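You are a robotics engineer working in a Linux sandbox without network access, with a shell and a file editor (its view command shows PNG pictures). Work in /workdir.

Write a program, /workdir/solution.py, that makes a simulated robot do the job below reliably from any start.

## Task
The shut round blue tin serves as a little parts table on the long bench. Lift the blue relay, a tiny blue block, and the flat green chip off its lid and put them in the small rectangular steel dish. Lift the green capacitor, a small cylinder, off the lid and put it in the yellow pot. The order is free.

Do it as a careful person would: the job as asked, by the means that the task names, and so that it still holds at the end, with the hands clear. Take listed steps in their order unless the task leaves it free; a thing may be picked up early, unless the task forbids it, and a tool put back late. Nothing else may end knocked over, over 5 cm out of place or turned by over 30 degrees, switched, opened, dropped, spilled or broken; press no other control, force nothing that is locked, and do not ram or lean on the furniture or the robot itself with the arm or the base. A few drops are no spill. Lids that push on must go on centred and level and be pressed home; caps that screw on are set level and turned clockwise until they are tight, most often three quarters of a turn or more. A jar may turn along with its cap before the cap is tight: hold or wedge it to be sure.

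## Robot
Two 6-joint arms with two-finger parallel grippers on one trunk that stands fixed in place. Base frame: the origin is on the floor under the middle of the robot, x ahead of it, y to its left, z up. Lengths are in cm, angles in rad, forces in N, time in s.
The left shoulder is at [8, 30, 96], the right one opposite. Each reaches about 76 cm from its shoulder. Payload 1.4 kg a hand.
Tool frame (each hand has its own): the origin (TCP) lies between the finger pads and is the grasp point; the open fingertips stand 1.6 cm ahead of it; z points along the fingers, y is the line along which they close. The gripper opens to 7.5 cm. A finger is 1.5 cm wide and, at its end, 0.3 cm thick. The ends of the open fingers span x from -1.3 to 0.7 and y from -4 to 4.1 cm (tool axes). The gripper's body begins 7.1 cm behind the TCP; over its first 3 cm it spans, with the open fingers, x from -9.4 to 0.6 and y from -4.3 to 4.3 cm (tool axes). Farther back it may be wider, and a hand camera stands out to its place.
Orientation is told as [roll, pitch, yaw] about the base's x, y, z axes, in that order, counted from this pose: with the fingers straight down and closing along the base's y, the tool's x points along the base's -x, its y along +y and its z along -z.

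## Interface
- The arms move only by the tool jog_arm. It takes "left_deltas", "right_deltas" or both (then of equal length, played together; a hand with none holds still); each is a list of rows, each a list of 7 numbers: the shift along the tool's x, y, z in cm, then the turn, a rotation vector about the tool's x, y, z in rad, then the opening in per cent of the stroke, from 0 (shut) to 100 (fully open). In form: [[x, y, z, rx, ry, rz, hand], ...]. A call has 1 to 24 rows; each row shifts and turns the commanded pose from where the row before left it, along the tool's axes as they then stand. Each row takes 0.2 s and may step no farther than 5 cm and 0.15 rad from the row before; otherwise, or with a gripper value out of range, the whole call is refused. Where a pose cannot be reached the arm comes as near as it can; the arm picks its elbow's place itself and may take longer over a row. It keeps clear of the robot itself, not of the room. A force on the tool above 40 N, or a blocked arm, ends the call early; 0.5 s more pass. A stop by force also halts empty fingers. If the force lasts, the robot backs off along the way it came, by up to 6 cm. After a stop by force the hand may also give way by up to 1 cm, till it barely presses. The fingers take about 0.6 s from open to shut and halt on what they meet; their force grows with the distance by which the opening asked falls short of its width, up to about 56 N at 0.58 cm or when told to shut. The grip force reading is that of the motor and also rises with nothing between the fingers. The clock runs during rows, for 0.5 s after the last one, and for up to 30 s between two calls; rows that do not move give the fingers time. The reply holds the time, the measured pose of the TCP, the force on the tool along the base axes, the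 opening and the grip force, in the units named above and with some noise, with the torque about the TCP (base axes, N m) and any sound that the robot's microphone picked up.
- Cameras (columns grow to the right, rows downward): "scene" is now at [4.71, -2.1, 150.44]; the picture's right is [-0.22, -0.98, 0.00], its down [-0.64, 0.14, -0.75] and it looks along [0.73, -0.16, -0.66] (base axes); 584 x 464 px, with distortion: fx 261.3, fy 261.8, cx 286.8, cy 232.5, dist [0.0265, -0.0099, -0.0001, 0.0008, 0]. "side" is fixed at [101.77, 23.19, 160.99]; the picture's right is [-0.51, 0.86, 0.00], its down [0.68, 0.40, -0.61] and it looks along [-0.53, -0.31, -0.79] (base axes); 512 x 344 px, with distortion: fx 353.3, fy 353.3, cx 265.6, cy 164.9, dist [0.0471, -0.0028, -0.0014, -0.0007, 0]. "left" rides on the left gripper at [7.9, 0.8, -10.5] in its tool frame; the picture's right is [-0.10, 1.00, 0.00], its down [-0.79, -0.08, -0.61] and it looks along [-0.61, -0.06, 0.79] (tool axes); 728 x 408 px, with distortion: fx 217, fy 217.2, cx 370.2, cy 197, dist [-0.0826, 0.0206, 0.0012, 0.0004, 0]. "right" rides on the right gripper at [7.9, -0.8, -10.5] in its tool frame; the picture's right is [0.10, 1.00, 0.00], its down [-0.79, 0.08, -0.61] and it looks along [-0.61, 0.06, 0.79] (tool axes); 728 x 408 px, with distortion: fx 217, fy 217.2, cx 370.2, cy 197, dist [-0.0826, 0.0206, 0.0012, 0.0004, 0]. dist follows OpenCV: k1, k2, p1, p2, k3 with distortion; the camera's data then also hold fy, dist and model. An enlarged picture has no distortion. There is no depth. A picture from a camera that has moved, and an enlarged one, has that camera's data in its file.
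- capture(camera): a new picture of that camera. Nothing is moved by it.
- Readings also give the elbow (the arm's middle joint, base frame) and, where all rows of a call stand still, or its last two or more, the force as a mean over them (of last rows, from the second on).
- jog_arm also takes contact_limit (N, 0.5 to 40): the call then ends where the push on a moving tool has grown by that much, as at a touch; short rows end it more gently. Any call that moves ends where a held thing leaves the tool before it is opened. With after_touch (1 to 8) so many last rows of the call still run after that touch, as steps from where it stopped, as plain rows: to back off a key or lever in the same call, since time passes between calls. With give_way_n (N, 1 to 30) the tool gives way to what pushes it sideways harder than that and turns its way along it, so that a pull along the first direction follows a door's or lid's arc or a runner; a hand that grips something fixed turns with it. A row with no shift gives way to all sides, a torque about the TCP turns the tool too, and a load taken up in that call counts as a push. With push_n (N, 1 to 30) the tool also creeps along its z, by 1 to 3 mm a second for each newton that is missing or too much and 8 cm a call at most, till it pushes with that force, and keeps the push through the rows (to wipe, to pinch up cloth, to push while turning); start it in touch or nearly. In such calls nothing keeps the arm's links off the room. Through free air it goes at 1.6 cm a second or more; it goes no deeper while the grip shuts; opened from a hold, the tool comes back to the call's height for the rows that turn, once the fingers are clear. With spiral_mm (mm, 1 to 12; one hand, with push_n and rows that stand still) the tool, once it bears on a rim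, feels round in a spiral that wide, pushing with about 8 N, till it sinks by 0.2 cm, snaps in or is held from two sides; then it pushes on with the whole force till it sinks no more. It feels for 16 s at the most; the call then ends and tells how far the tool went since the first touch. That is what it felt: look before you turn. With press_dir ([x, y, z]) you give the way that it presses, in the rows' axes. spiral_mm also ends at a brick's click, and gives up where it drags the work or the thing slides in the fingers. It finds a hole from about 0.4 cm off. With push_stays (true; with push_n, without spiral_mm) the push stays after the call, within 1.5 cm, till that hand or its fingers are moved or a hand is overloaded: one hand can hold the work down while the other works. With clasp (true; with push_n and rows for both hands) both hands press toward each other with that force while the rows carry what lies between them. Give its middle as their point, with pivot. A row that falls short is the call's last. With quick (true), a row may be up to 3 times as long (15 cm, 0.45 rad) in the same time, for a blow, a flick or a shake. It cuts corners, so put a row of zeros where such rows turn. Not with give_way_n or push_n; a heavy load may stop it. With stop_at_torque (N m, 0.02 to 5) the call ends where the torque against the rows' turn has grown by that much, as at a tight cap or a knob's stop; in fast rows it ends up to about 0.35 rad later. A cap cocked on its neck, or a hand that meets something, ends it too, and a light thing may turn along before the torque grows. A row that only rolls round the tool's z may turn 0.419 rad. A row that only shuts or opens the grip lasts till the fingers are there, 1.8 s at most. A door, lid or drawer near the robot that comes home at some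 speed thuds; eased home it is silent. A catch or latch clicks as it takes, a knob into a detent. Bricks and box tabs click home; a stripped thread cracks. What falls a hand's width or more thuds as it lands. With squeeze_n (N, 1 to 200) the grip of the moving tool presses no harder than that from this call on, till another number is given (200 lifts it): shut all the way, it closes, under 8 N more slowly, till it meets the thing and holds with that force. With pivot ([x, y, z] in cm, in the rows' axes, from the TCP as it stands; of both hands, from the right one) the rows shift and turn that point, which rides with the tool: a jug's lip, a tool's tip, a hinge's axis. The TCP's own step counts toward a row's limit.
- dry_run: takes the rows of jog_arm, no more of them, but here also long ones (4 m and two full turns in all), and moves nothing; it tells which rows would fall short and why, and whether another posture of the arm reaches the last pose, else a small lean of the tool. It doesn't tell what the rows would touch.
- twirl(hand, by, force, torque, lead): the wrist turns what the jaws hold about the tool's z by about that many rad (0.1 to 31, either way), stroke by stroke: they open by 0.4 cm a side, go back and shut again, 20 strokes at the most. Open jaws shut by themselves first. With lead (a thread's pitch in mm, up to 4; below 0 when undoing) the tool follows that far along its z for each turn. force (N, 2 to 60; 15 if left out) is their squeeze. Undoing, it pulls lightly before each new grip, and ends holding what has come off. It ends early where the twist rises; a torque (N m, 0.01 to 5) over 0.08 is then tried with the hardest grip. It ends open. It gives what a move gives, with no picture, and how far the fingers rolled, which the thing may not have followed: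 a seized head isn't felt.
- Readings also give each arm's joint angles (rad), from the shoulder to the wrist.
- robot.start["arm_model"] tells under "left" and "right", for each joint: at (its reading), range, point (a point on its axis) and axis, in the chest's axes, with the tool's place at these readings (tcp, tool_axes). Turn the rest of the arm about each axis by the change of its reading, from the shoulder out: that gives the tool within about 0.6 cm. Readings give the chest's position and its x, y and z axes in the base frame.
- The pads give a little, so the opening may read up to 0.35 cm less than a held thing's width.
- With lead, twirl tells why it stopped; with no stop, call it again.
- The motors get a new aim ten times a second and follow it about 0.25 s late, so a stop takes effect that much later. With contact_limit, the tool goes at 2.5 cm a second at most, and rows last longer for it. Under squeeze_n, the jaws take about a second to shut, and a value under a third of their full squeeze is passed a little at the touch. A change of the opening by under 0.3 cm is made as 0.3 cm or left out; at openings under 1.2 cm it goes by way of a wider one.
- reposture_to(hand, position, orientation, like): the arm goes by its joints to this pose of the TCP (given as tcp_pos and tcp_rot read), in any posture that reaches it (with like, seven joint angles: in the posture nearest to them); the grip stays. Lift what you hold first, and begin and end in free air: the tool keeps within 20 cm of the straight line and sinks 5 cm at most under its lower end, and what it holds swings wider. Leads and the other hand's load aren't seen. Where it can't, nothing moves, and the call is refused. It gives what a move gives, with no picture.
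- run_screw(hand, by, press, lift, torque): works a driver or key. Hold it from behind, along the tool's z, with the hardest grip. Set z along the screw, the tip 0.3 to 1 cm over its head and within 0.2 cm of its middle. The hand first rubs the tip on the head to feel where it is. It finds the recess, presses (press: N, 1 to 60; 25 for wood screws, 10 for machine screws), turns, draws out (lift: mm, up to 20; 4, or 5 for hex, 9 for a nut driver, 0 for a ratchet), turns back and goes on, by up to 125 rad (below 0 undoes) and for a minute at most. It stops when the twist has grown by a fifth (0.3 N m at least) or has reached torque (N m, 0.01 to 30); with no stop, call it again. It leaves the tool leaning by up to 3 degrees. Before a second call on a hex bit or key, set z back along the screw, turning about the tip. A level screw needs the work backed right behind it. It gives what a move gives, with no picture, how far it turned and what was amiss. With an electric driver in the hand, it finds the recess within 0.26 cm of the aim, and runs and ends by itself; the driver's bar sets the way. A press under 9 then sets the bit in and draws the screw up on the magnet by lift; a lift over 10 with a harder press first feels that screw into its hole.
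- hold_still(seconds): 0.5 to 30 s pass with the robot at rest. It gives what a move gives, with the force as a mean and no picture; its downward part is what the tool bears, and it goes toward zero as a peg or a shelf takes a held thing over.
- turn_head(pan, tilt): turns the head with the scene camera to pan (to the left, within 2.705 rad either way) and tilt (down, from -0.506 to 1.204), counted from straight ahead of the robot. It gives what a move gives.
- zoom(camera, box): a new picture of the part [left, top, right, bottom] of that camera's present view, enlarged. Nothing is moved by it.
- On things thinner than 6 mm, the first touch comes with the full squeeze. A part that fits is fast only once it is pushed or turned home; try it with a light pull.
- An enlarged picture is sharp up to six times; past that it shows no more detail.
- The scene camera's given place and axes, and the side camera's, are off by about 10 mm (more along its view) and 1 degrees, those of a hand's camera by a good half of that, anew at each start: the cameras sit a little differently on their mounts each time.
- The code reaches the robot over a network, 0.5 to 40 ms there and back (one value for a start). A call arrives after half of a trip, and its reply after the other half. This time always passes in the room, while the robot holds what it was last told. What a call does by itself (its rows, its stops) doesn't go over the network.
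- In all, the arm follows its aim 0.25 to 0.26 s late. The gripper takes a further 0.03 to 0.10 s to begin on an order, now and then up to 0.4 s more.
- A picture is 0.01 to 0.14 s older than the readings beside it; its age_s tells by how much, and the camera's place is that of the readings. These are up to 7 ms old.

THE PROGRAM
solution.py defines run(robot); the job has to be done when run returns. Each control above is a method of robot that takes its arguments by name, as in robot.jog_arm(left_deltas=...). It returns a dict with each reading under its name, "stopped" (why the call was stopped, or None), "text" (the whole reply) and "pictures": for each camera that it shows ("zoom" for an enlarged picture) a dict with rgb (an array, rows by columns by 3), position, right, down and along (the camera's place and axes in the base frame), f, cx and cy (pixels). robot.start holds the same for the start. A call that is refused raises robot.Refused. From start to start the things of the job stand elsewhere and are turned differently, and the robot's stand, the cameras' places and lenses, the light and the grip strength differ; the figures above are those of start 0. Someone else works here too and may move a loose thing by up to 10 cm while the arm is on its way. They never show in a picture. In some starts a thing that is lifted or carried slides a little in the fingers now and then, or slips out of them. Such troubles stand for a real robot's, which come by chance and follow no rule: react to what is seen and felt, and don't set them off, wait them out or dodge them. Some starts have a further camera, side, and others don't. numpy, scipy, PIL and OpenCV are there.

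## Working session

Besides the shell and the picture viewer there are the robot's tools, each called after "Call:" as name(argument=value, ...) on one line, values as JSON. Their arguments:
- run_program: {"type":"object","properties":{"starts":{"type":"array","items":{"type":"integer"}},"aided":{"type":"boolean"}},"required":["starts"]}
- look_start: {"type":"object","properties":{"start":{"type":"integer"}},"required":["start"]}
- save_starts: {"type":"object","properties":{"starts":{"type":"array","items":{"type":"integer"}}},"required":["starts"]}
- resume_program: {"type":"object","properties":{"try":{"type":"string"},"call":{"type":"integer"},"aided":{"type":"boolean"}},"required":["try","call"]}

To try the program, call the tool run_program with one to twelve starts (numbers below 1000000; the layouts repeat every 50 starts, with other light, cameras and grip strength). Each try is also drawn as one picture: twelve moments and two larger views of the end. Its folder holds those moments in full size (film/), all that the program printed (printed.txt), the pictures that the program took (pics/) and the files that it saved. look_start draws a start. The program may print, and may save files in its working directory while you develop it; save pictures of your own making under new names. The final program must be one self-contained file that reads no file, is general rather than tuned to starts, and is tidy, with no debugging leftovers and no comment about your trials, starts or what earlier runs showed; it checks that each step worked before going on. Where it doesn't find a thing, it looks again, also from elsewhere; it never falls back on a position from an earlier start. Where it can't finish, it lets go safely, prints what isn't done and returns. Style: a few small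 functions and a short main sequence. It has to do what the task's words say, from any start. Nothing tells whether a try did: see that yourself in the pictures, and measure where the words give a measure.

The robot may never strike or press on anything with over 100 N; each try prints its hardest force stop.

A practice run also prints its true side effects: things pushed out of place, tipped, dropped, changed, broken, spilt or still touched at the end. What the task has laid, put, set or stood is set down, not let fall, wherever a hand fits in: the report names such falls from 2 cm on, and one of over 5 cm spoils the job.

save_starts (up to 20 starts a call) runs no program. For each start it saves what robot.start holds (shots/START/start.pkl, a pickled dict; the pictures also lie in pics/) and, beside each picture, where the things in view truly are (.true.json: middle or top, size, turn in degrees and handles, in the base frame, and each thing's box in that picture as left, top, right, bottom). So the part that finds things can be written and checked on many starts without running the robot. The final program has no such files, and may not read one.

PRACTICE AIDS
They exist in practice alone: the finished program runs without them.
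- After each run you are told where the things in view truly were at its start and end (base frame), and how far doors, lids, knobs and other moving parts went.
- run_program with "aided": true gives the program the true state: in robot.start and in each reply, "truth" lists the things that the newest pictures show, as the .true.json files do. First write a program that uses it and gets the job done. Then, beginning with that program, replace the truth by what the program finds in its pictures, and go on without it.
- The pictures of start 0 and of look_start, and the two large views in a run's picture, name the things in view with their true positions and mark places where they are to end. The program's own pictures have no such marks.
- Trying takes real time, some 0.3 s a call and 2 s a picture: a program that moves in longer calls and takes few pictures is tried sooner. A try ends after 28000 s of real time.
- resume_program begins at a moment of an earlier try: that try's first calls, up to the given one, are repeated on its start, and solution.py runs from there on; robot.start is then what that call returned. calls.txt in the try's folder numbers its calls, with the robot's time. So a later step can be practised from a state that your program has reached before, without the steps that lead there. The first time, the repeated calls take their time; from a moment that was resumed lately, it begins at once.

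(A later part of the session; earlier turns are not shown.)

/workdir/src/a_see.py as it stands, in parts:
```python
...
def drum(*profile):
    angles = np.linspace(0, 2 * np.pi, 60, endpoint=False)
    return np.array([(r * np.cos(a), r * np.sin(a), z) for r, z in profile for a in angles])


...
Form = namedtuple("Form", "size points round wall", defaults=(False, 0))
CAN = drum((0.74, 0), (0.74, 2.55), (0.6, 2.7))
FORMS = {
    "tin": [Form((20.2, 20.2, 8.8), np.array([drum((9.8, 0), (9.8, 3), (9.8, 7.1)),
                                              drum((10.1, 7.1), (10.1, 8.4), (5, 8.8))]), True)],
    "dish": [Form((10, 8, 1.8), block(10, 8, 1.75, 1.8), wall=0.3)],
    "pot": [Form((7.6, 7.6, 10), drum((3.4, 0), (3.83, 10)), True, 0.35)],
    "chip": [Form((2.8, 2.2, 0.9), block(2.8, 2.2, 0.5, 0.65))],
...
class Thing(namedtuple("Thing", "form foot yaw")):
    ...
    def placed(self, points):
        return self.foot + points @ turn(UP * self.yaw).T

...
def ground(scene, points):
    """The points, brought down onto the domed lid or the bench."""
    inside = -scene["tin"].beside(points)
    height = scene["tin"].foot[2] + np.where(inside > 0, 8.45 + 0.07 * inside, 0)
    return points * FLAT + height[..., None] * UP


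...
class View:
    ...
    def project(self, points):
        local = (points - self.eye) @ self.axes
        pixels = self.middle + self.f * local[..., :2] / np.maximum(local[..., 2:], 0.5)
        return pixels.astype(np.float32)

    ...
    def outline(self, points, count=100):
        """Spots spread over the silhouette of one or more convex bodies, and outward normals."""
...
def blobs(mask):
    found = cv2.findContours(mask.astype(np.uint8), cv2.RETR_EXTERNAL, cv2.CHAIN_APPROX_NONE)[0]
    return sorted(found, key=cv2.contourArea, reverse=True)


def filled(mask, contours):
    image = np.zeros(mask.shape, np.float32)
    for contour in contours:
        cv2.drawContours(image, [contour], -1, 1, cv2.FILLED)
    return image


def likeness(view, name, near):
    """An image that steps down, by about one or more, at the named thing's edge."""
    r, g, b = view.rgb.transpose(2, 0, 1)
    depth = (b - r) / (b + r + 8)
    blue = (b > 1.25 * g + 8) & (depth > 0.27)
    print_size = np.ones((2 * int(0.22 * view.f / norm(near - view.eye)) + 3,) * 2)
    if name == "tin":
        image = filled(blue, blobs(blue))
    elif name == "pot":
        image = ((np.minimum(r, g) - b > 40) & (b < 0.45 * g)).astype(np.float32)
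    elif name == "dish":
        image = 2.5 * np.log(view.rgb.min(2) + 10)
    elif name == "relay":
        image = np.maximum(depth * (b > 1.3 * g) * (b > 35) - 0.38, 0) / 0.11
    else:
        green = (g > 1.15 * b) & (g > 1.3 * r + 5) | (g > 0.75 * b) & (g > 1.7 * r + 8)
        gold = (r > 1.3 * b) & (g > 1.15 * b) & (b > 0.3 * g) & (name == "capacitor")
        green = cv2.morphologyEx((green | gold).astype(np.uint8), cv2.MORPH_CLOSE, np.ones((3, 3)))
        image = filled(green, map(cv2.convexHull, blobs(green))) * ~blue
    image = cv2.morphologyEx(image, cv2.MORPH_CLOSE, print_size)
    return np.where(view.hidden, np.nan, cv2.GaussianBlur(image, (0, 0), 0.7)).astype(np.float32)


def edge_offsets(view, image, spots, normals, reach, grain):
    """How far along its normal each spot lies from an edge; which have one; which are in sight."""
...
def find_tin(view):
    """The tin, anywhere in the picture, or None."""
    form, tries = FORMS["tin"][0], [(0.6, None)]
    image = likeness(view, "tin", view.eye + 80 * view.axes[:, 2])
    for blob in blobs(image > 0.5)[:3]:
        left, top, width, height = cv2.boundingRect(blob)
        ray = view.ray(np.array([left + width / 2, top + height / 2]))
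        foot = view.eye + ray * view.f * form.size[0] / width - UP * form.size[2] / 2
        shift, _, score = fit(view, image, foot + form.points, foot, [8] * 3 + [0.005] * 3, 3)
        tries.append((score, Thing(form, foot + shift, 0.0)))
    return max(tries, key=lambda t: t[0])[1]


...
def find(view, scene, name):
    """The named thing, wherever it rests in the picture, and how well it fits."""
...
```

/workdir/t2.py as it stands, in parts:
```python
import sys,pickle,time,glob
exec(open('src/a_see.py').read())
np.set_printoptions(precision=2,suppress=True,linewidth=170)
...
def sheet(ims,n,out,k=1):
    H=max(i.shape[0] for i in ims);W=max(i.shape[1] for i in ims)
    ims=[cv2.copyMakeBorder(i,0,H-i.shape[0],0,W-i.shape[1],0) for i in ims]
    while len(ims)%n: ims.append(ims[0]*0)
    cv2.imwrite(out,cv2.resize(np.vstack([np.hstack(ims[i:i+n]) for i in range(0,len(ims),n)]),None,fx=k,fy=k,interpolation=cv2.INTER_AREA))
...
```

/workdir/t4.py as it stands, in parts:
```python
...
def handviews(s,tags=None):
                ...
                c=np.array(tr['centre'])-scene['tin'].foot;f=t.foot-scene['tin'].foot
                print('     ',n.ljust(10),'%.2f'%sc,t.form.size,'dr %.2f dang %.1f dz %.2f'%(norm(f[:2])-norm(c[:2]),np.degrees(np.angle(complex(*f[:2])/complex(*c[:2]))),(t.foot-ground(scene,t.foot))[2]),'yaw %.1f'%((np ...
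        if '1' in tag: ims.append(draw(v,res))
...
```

View /workdir/v/a.png

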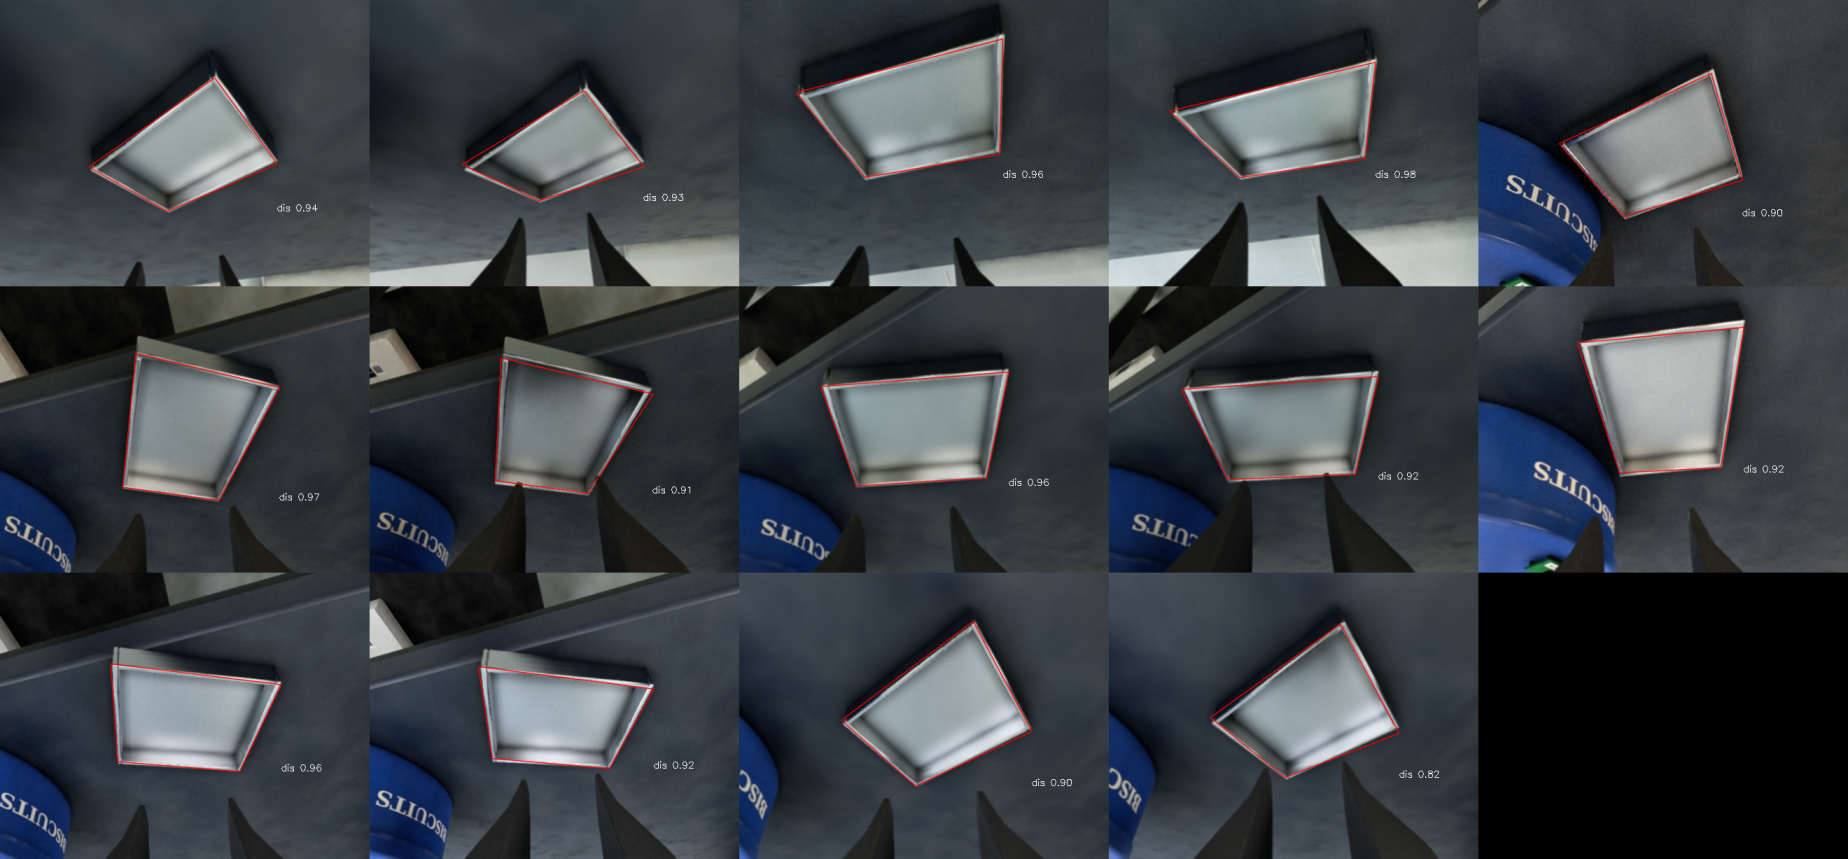

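```bash
cd /workdir; cat > t6.py <<'EOF'
from t4 import *
ims=[]
for s,tg in ((13,'screw dish1_all'),(11,'screw dish0_all'),(10,'screw dish1_all'),(0,'screw dish0_all')):
    for tag,v,scene,T,info in handviews(s):
        if tag==tg:
            k=3;im=cv2.resize(v.rgb[:,:,::-1].astype(np.uint8),None,fx=k,fy=k,interpolation=cv2.INTER_CUBIC)
            l=likeness(v,'tin',scene['tin'].foot)
            sp,n=v.outline(scene['tin'].placed(scene['tin'].form.points))
            m,f,ins=edge_offsets(v,l,sp,n,6,0.12)
            for p in (v.project(sp)+.5)*k-.5: cv2.circle(im,(int(p[0]),int(p[1])),1,(0,0,255),-1)
            for p in (v.project(sp+n*m[:,None])[f]+.5)*k-.5: cv2.circle(im,(int(p[0]),int(p[1])),1,(0,255,0),-1)
            ims.append(im[:280*k,:330*k] if s in(0,13) else im[70*k:350*k,40*k:370*k])
sheet(ims,2,'v/a.png',1)
EOF
python t6.py
```

```text
(no output)
```

View /workdir/v/a.png

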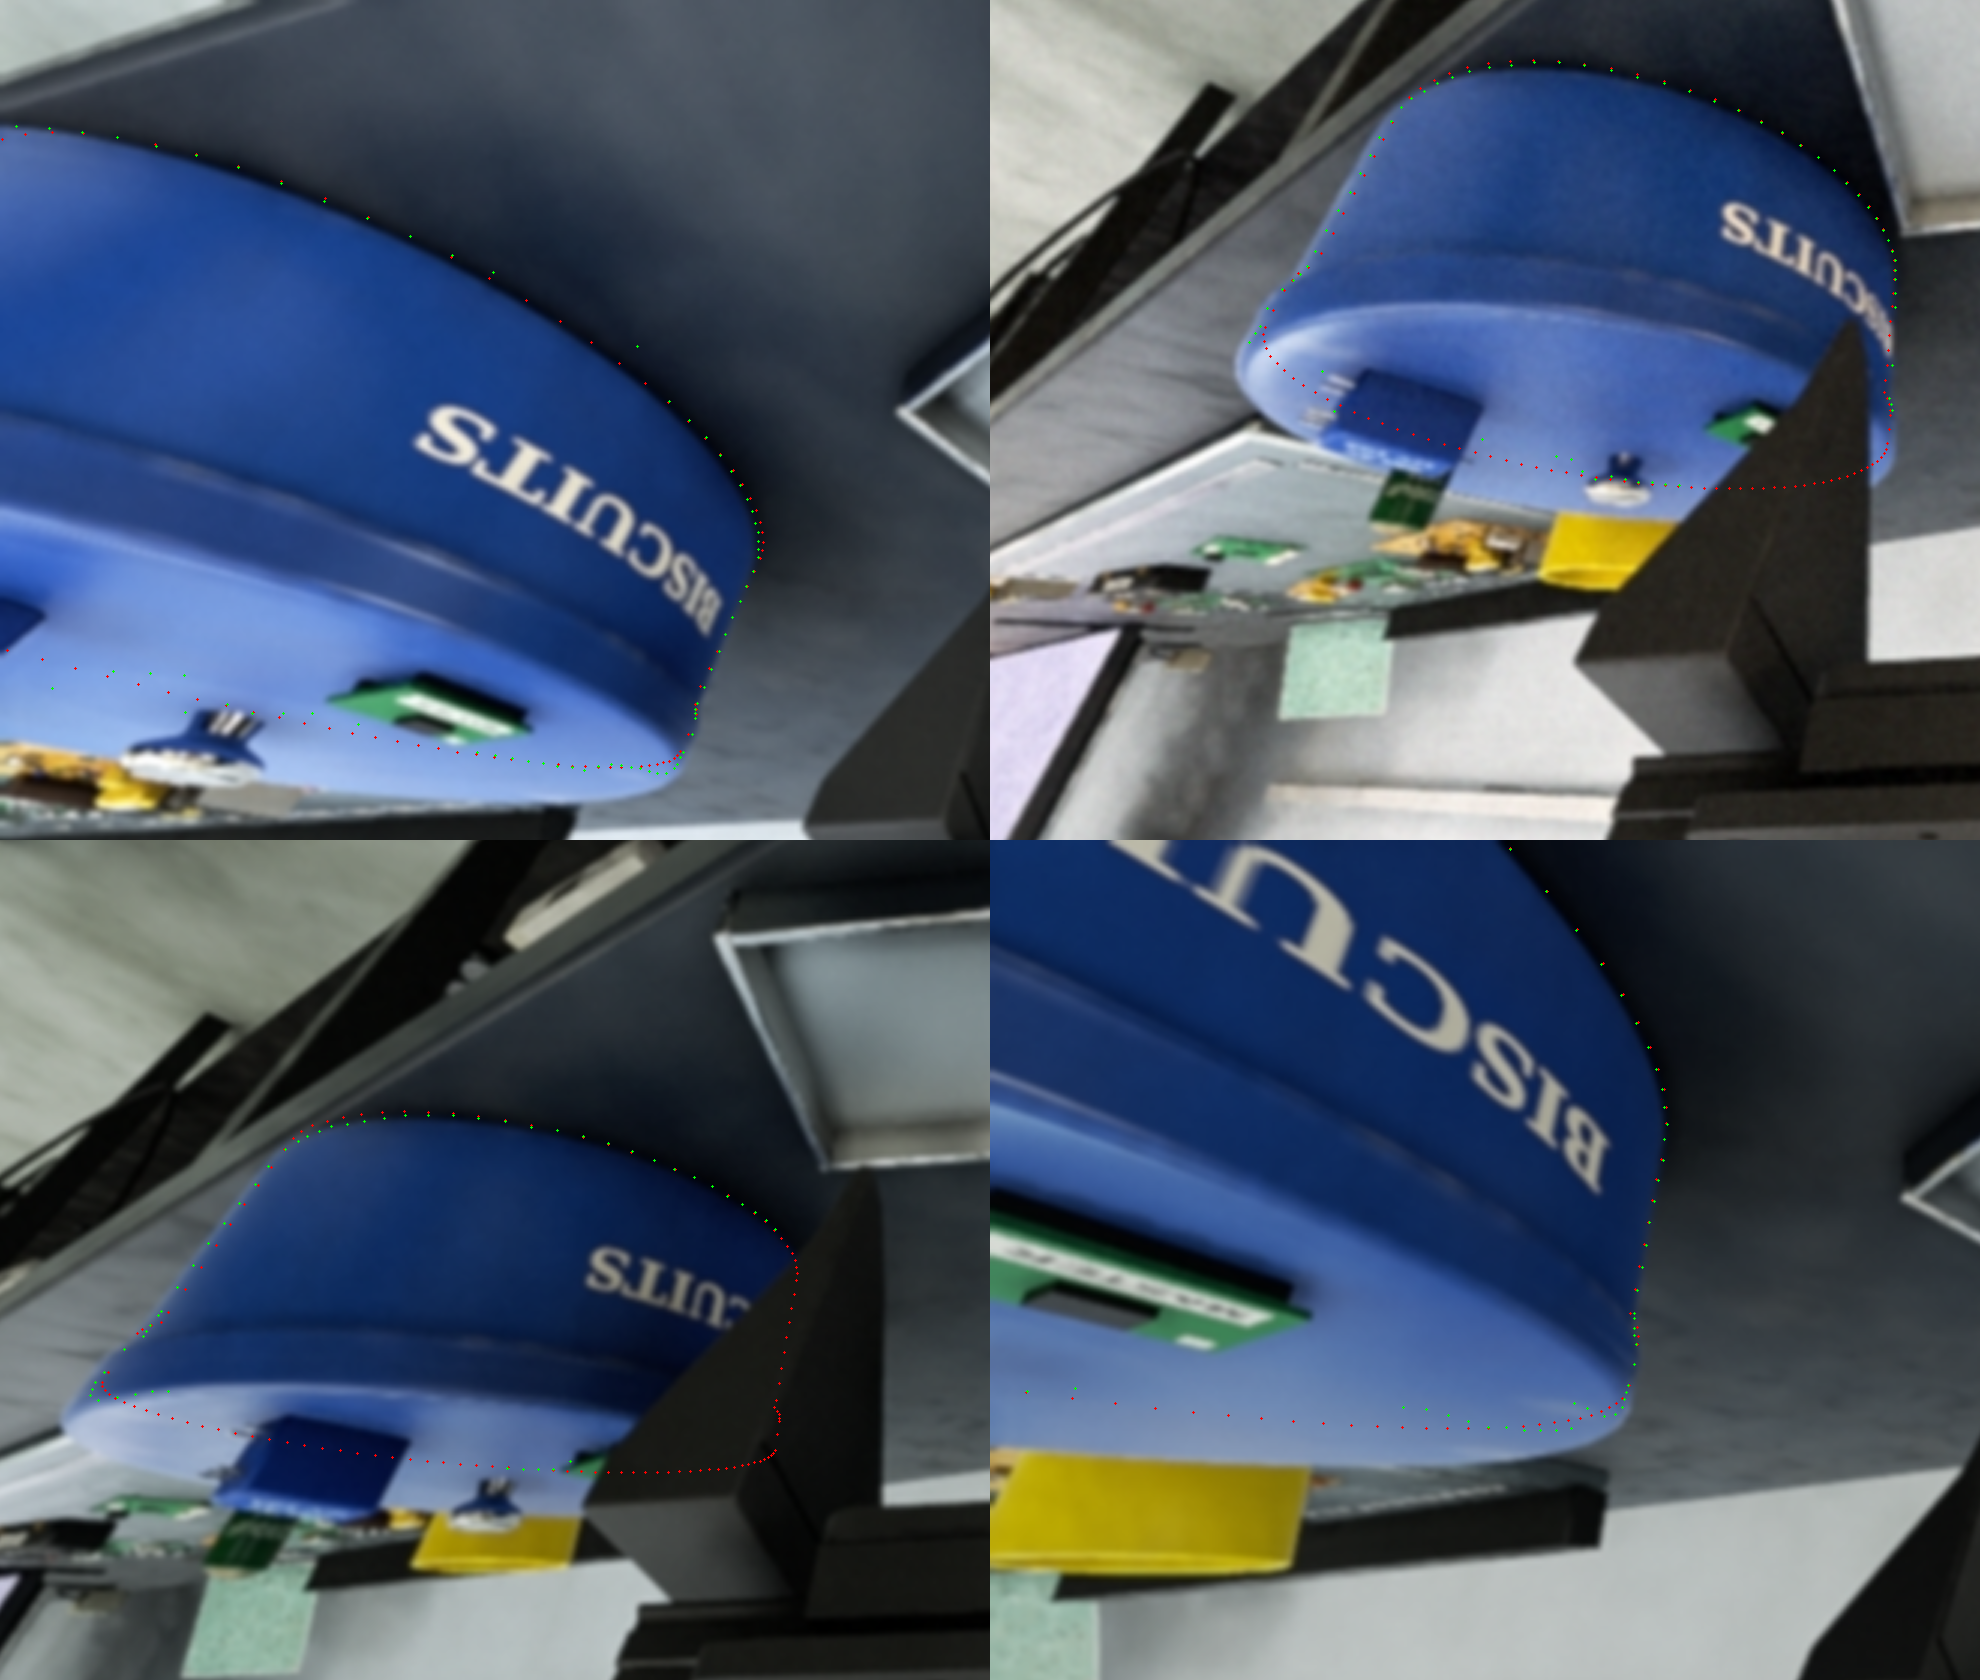

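```bash
cd /workdir; python - <<'EOF'
s=open('src/a_see.py').read()
s=s.replace("image = filled(blue, blobs(blue))","image = np.clip((b - r - 15) / 40, 0, 1.5)")
s=s.replace("drum((0.74, 0), (0.74, 2.55), (0.6, 2.7))","drum((0.76, 0), (0.76, 2.55), (0.6, 2.7))")
s=s.replace("drum((3.4, 0), (3.83, 10))","drum((3.4, 0), (3.8, 10))")
s=s.replace("blobs(image > 0.5)[:3]","blobs(image > 0.8)[:3]")
open('src/a_see.py','w').write(s)
EOF
cat > t7.py <<'EOF'
from t4 import *
for s in (0,4,5,8,9,10,11,12,13,16):
    out=[]
    for tag,v,scene,T,info in handviews(s):
        if info: lv=info;continue
        n=[k for k in TN if TN[k] in tag][0]
        sc,t=find(v,scene,n);tr=T[TN[n]]
        if t is None: print(s,tag,None);continue
        c=np.array(tr['centre'])-scene['tin'].foot;f=t.foot-scene['tin'].foot
        if tag[-1]=='1' or sc<.75 or lv[0]<.7: print(str(s).rjust(2),(n+tag[-1]).ljust(10),'lv %.2f'%lv[0],lv[1],lv[2][:2],'| %.2f'%sc,[f.size for f in FORMS[n]].index(t.form.size),'dr %.2f dang %.1f dz %.2f'%(norm(f[:2])-norm(c[:2]),np.degrees(np.angle(complex(*f[:2])/complex(*c[:2]))),(t.foot-ground(scene,t.foot))[2]),'' if t.form.round else 'yaw %.1f'%((np.degrees(t.yaw)-tr['yaw']+90)%180-90))
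EOF
python t7.py
```

```text
 0 relay1     lv 0.96 [-0.12 -0.04 -0.04] [0.46 0.07] | 0.90 0 dr -0.34 dang -2.1 dz -0.13 yaw 2.2
 0 chip1      lv 0.96 [-0.24 -0.05  0.05] [0.51 0.44] | 0.94 0 dr 0.08 dang 2.4 dz 0.27 yaw 0.3
 0 dish1      lv 0.95 [-0.31  0.19 -0.1 ] [0.21 1.55] | 0.96 0 dr 0.11 dang 0.4 dz -0.29 yaw -1.1
 0 capacitor1 lv 0.93 [-0.15 -0.62 -0.42] [0.21 2.46] | 0.94 0 dr -0.11 dang 3.2 dz 0.02 
 0 pot1       lv 0.66 [ 0.5  -0.36  0.2 ] [1.73 3.25] | 0.95 0 dr 0.90 dang 1.1 dz 0.67 
 4 relay1     lv 0.94 [-0.59 -0.27  0.18] [-0.14 -0.82] | 0.89 0 dr -0.19 dang -15.4 dz -0.15 yaw 1.1
 4 chip1      lv 0.89 [-0.75 -0.21  0.29] [ 0.61 -0.69] | 0.94 0 dr 0.11 dang 3.3 dz 0.26 yaw 0.8
 4 dish1      lv 0.75 [-0.8   0.35  0.46] [1.07 0.42] | 0.99 0 dr 0.29 dang 0.8 dz -0.01 yaw 0.0
 4 capacitor1 lv 0.95 [-0.41 -0.47 -0.65] [-2.12  2.93] | 0.89 0 dr -0.27 dang -0.5 dz -0.26 
 4 pot0       lv 0.00 [-0.41 -0.47 -0.65] [-2.12  2.93] | 0.95 0 dr 0.70 dang -0.9 dz 0.50 
 4 pot1       lv 0.00 [-0.41 -0.47 -0.65] [-2.12  2.93] | 0.95 0 dr 0.71 dang -0.6 dz 0.59 
 5 capacitor1 lv 0.97 [-0.34 -0.41 -0.17] [-0.97  1.49] | 0.95 0 dr -0.00 dang -0.6 dz 0.13 
 5 pot0       lv 0.51 [-0.47 -0.48 -0.36] [-1.16  1.53] | 0.95 0 dr 0.37 dang -1.2 dz 0.31 
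 5 pot1       lv 0.51 [-0.41 -0.42 -0.38] [-1.6   2.13] | 0.95 0 dr 0.36 dang -1.2 dz 0.25 
 8 relay1     lv 0.96 [-1.08  0.11  0.16] [1.44 0.95] | 0.81 0 dr -0.33 dang 0.1 dz -0.10 yaw 2.5
 8 chip1      lv 0.89 [-1.43  0.29  0.03] [1.94 1.19] | 0.94 0 dr 0.19 dang 5.5 dz 0.30 yaw 2.5
 8 capacitor1 lv 0.93 [-0.4  -0.11  0.04] [0.87 1.19] | 0.94 0 dr -0.01 dang -0.1 dz 0.21 
 8 pot0       lv 0.38 [-0.4  -0.11  0.04] [0.87 1.19] | 0.97 0 dr 0.31 dang -0.6 dz 0.17 
 8 pot1       lv 0.30 [-0.4  -0.11  0.04] [0.87 1.19] | 0.96 0 dr 0.31 dang -0.3 dz 0.23 
 9 relay1     lv 0.97 [-0.49  0.25 -0.07] [0.61 0.53] | 0.90 0 dr -0.20 dang -2.0 dz -0.09 yaw 1.7
 9 chip1      lv 0.96 [-0.53  0.    0.14] [0.95 1.04] | 0.95 0 dr 0.08 dang 2.2 dz 0.31 yaw 0.2
 9 dish1      lv 0.87 [-0.49  0.27  0.21] [0.79 1.33] | 0.97 0 dr 0.21 dang -0.3 dz -0.05 yaw 0.2
 9 capacitor1 lv 0.96 [-0.43 -0.42 -0.11] [0.31 1.76] | 0.94 0 dr -0.05 dang 0.4 dz 0.15 
 9 pot1       lv 0.94 [ 0.51 -0.06  0.51] [1.23 1.9 ] | 0.97 0 dr 0.29 dang 1.7 dz 0.51 
10 relay1     lv 0.96 [-0.84 -0.15  0.26] [0.13 1.35] | 0.90 0 dr -0.37 dang 1.5 dz -0.10 yaw 3.9
10 chip1      lv 0.90 [-1.06  0.13  0.21] [0.58 1.43] | 0.95 0 dr 0.13 dang 5.2 dz 0.30 yaw 4.0
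10 dish1      lv 0.82 [-1.98  0.33  0.68] [ 0.91 -0.32] | 0.96 0 dr 0.41 dang 3.5 dz 0.11 yaw 3.5
10 capacitor1 lv 0.96 [-0.28 -0.23  0.  ] [-1.58  0.42] | 0.91 0 dr 0.02 dang 0.2 dz 0.19 
10 pot1       lv 0.95 [ 0.17  0.27 -0.14] [-1.39  2.19] | 0.97 0 dr 0.15 dang 0.8 dz -0.00 
11 relay1     lv 0.94 [-0.66 -1.2   0.55] [-2.72 -2.64] | 0.86 0 dr -0.35 dang -0.3 dz 0.03 yaw 4.1
11 chip1      lv 0.88 [-0.9  -0.71  0.53] [-1.69 -3.24] | 0.94 0 dr 0.15 dang 4.9 dz 0.23 yaw 2.5
11 capacitor1 lv 0.93 [-0.62  0.27 -0.25] [-4.03  1.04] | 0.92 0 dr -0.06 dang -8.2 dz 0.05 
11 pot1       lv 0.93 [-1.53 -0.7  -1.08] [-5.54  2.47] | 0.97 0 dr -0.17 dang -4.1 dz -0.60 
12 relay1     lv 0.94 [-0.28 -0.25  0.37] [-1.44 -1.7 ] | 0.89 0 dr -0.25 dang -4.2 dz -0.02 yaw -0.5
12 chip1      lv 0.94 [-0.25 -0.44  0.4 ] [-0.65 -1.93] | 0.95 0 dr 0.08 dang -0.1 dz 0.17 yaw -1.5
12 dish1      lv 0.89 [0.55 0.15 0.41] [ 0.12 -2.  ] | 0.98 0 dr 0.06 dang -2.3 dz -0.31 yaw -2.4
12 capacitor1 lv 0.94 [-0.2   0.19  0.03] [-0.8  -0.52] | 0.95 0 dr -0.18 dang -1.4 dz 0.04 
12 pot0       lv 0.69 [-0.28  0.03 -0.26] [-1.35  0.09] | 0.97 0 dr 0.05 dang -0.5 dz -0.27 
12 pot1       lv 0.65 [-0.34 -0.02 -0.3 ] [-1.45  0.41] | 0.97 0 dr 0.01 dang -0.7 dz -0.26 
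13 relay1     lv 0.96 [-0.32  0.07 -0.18] [-1.43  0.66] | 0.85 2 dr -0.11 dang -1.8 dz -0.33 yaw 2.2
13 chip1      lv 0.97 [-0.41 -0.05 -0.01] [-1.17  0.9 ] | 0.95 0 dr 0.04 dang 1.6 dz 0.22 yaw -0.1
13 dish1      lv 0.93 [-0.08  0.14  0.26] [-1.8   1.24] | 0.94 0 dr 0.14 dang -0.5 dz -0.11 yaw -1.4
16 capacitor1 lv 0.91 [-0.22  0.11 -0.2 ] [-1.59 -0.57] | 0.91 0 dr -0.13 dang -3.4 dz 0.38 
16 pot1       lv 0.94 [-0.3   0.25  0.36] [-2.12  0.05] | 0.98 0 dr 0.08 dang -0.4 dz 0.34 
```

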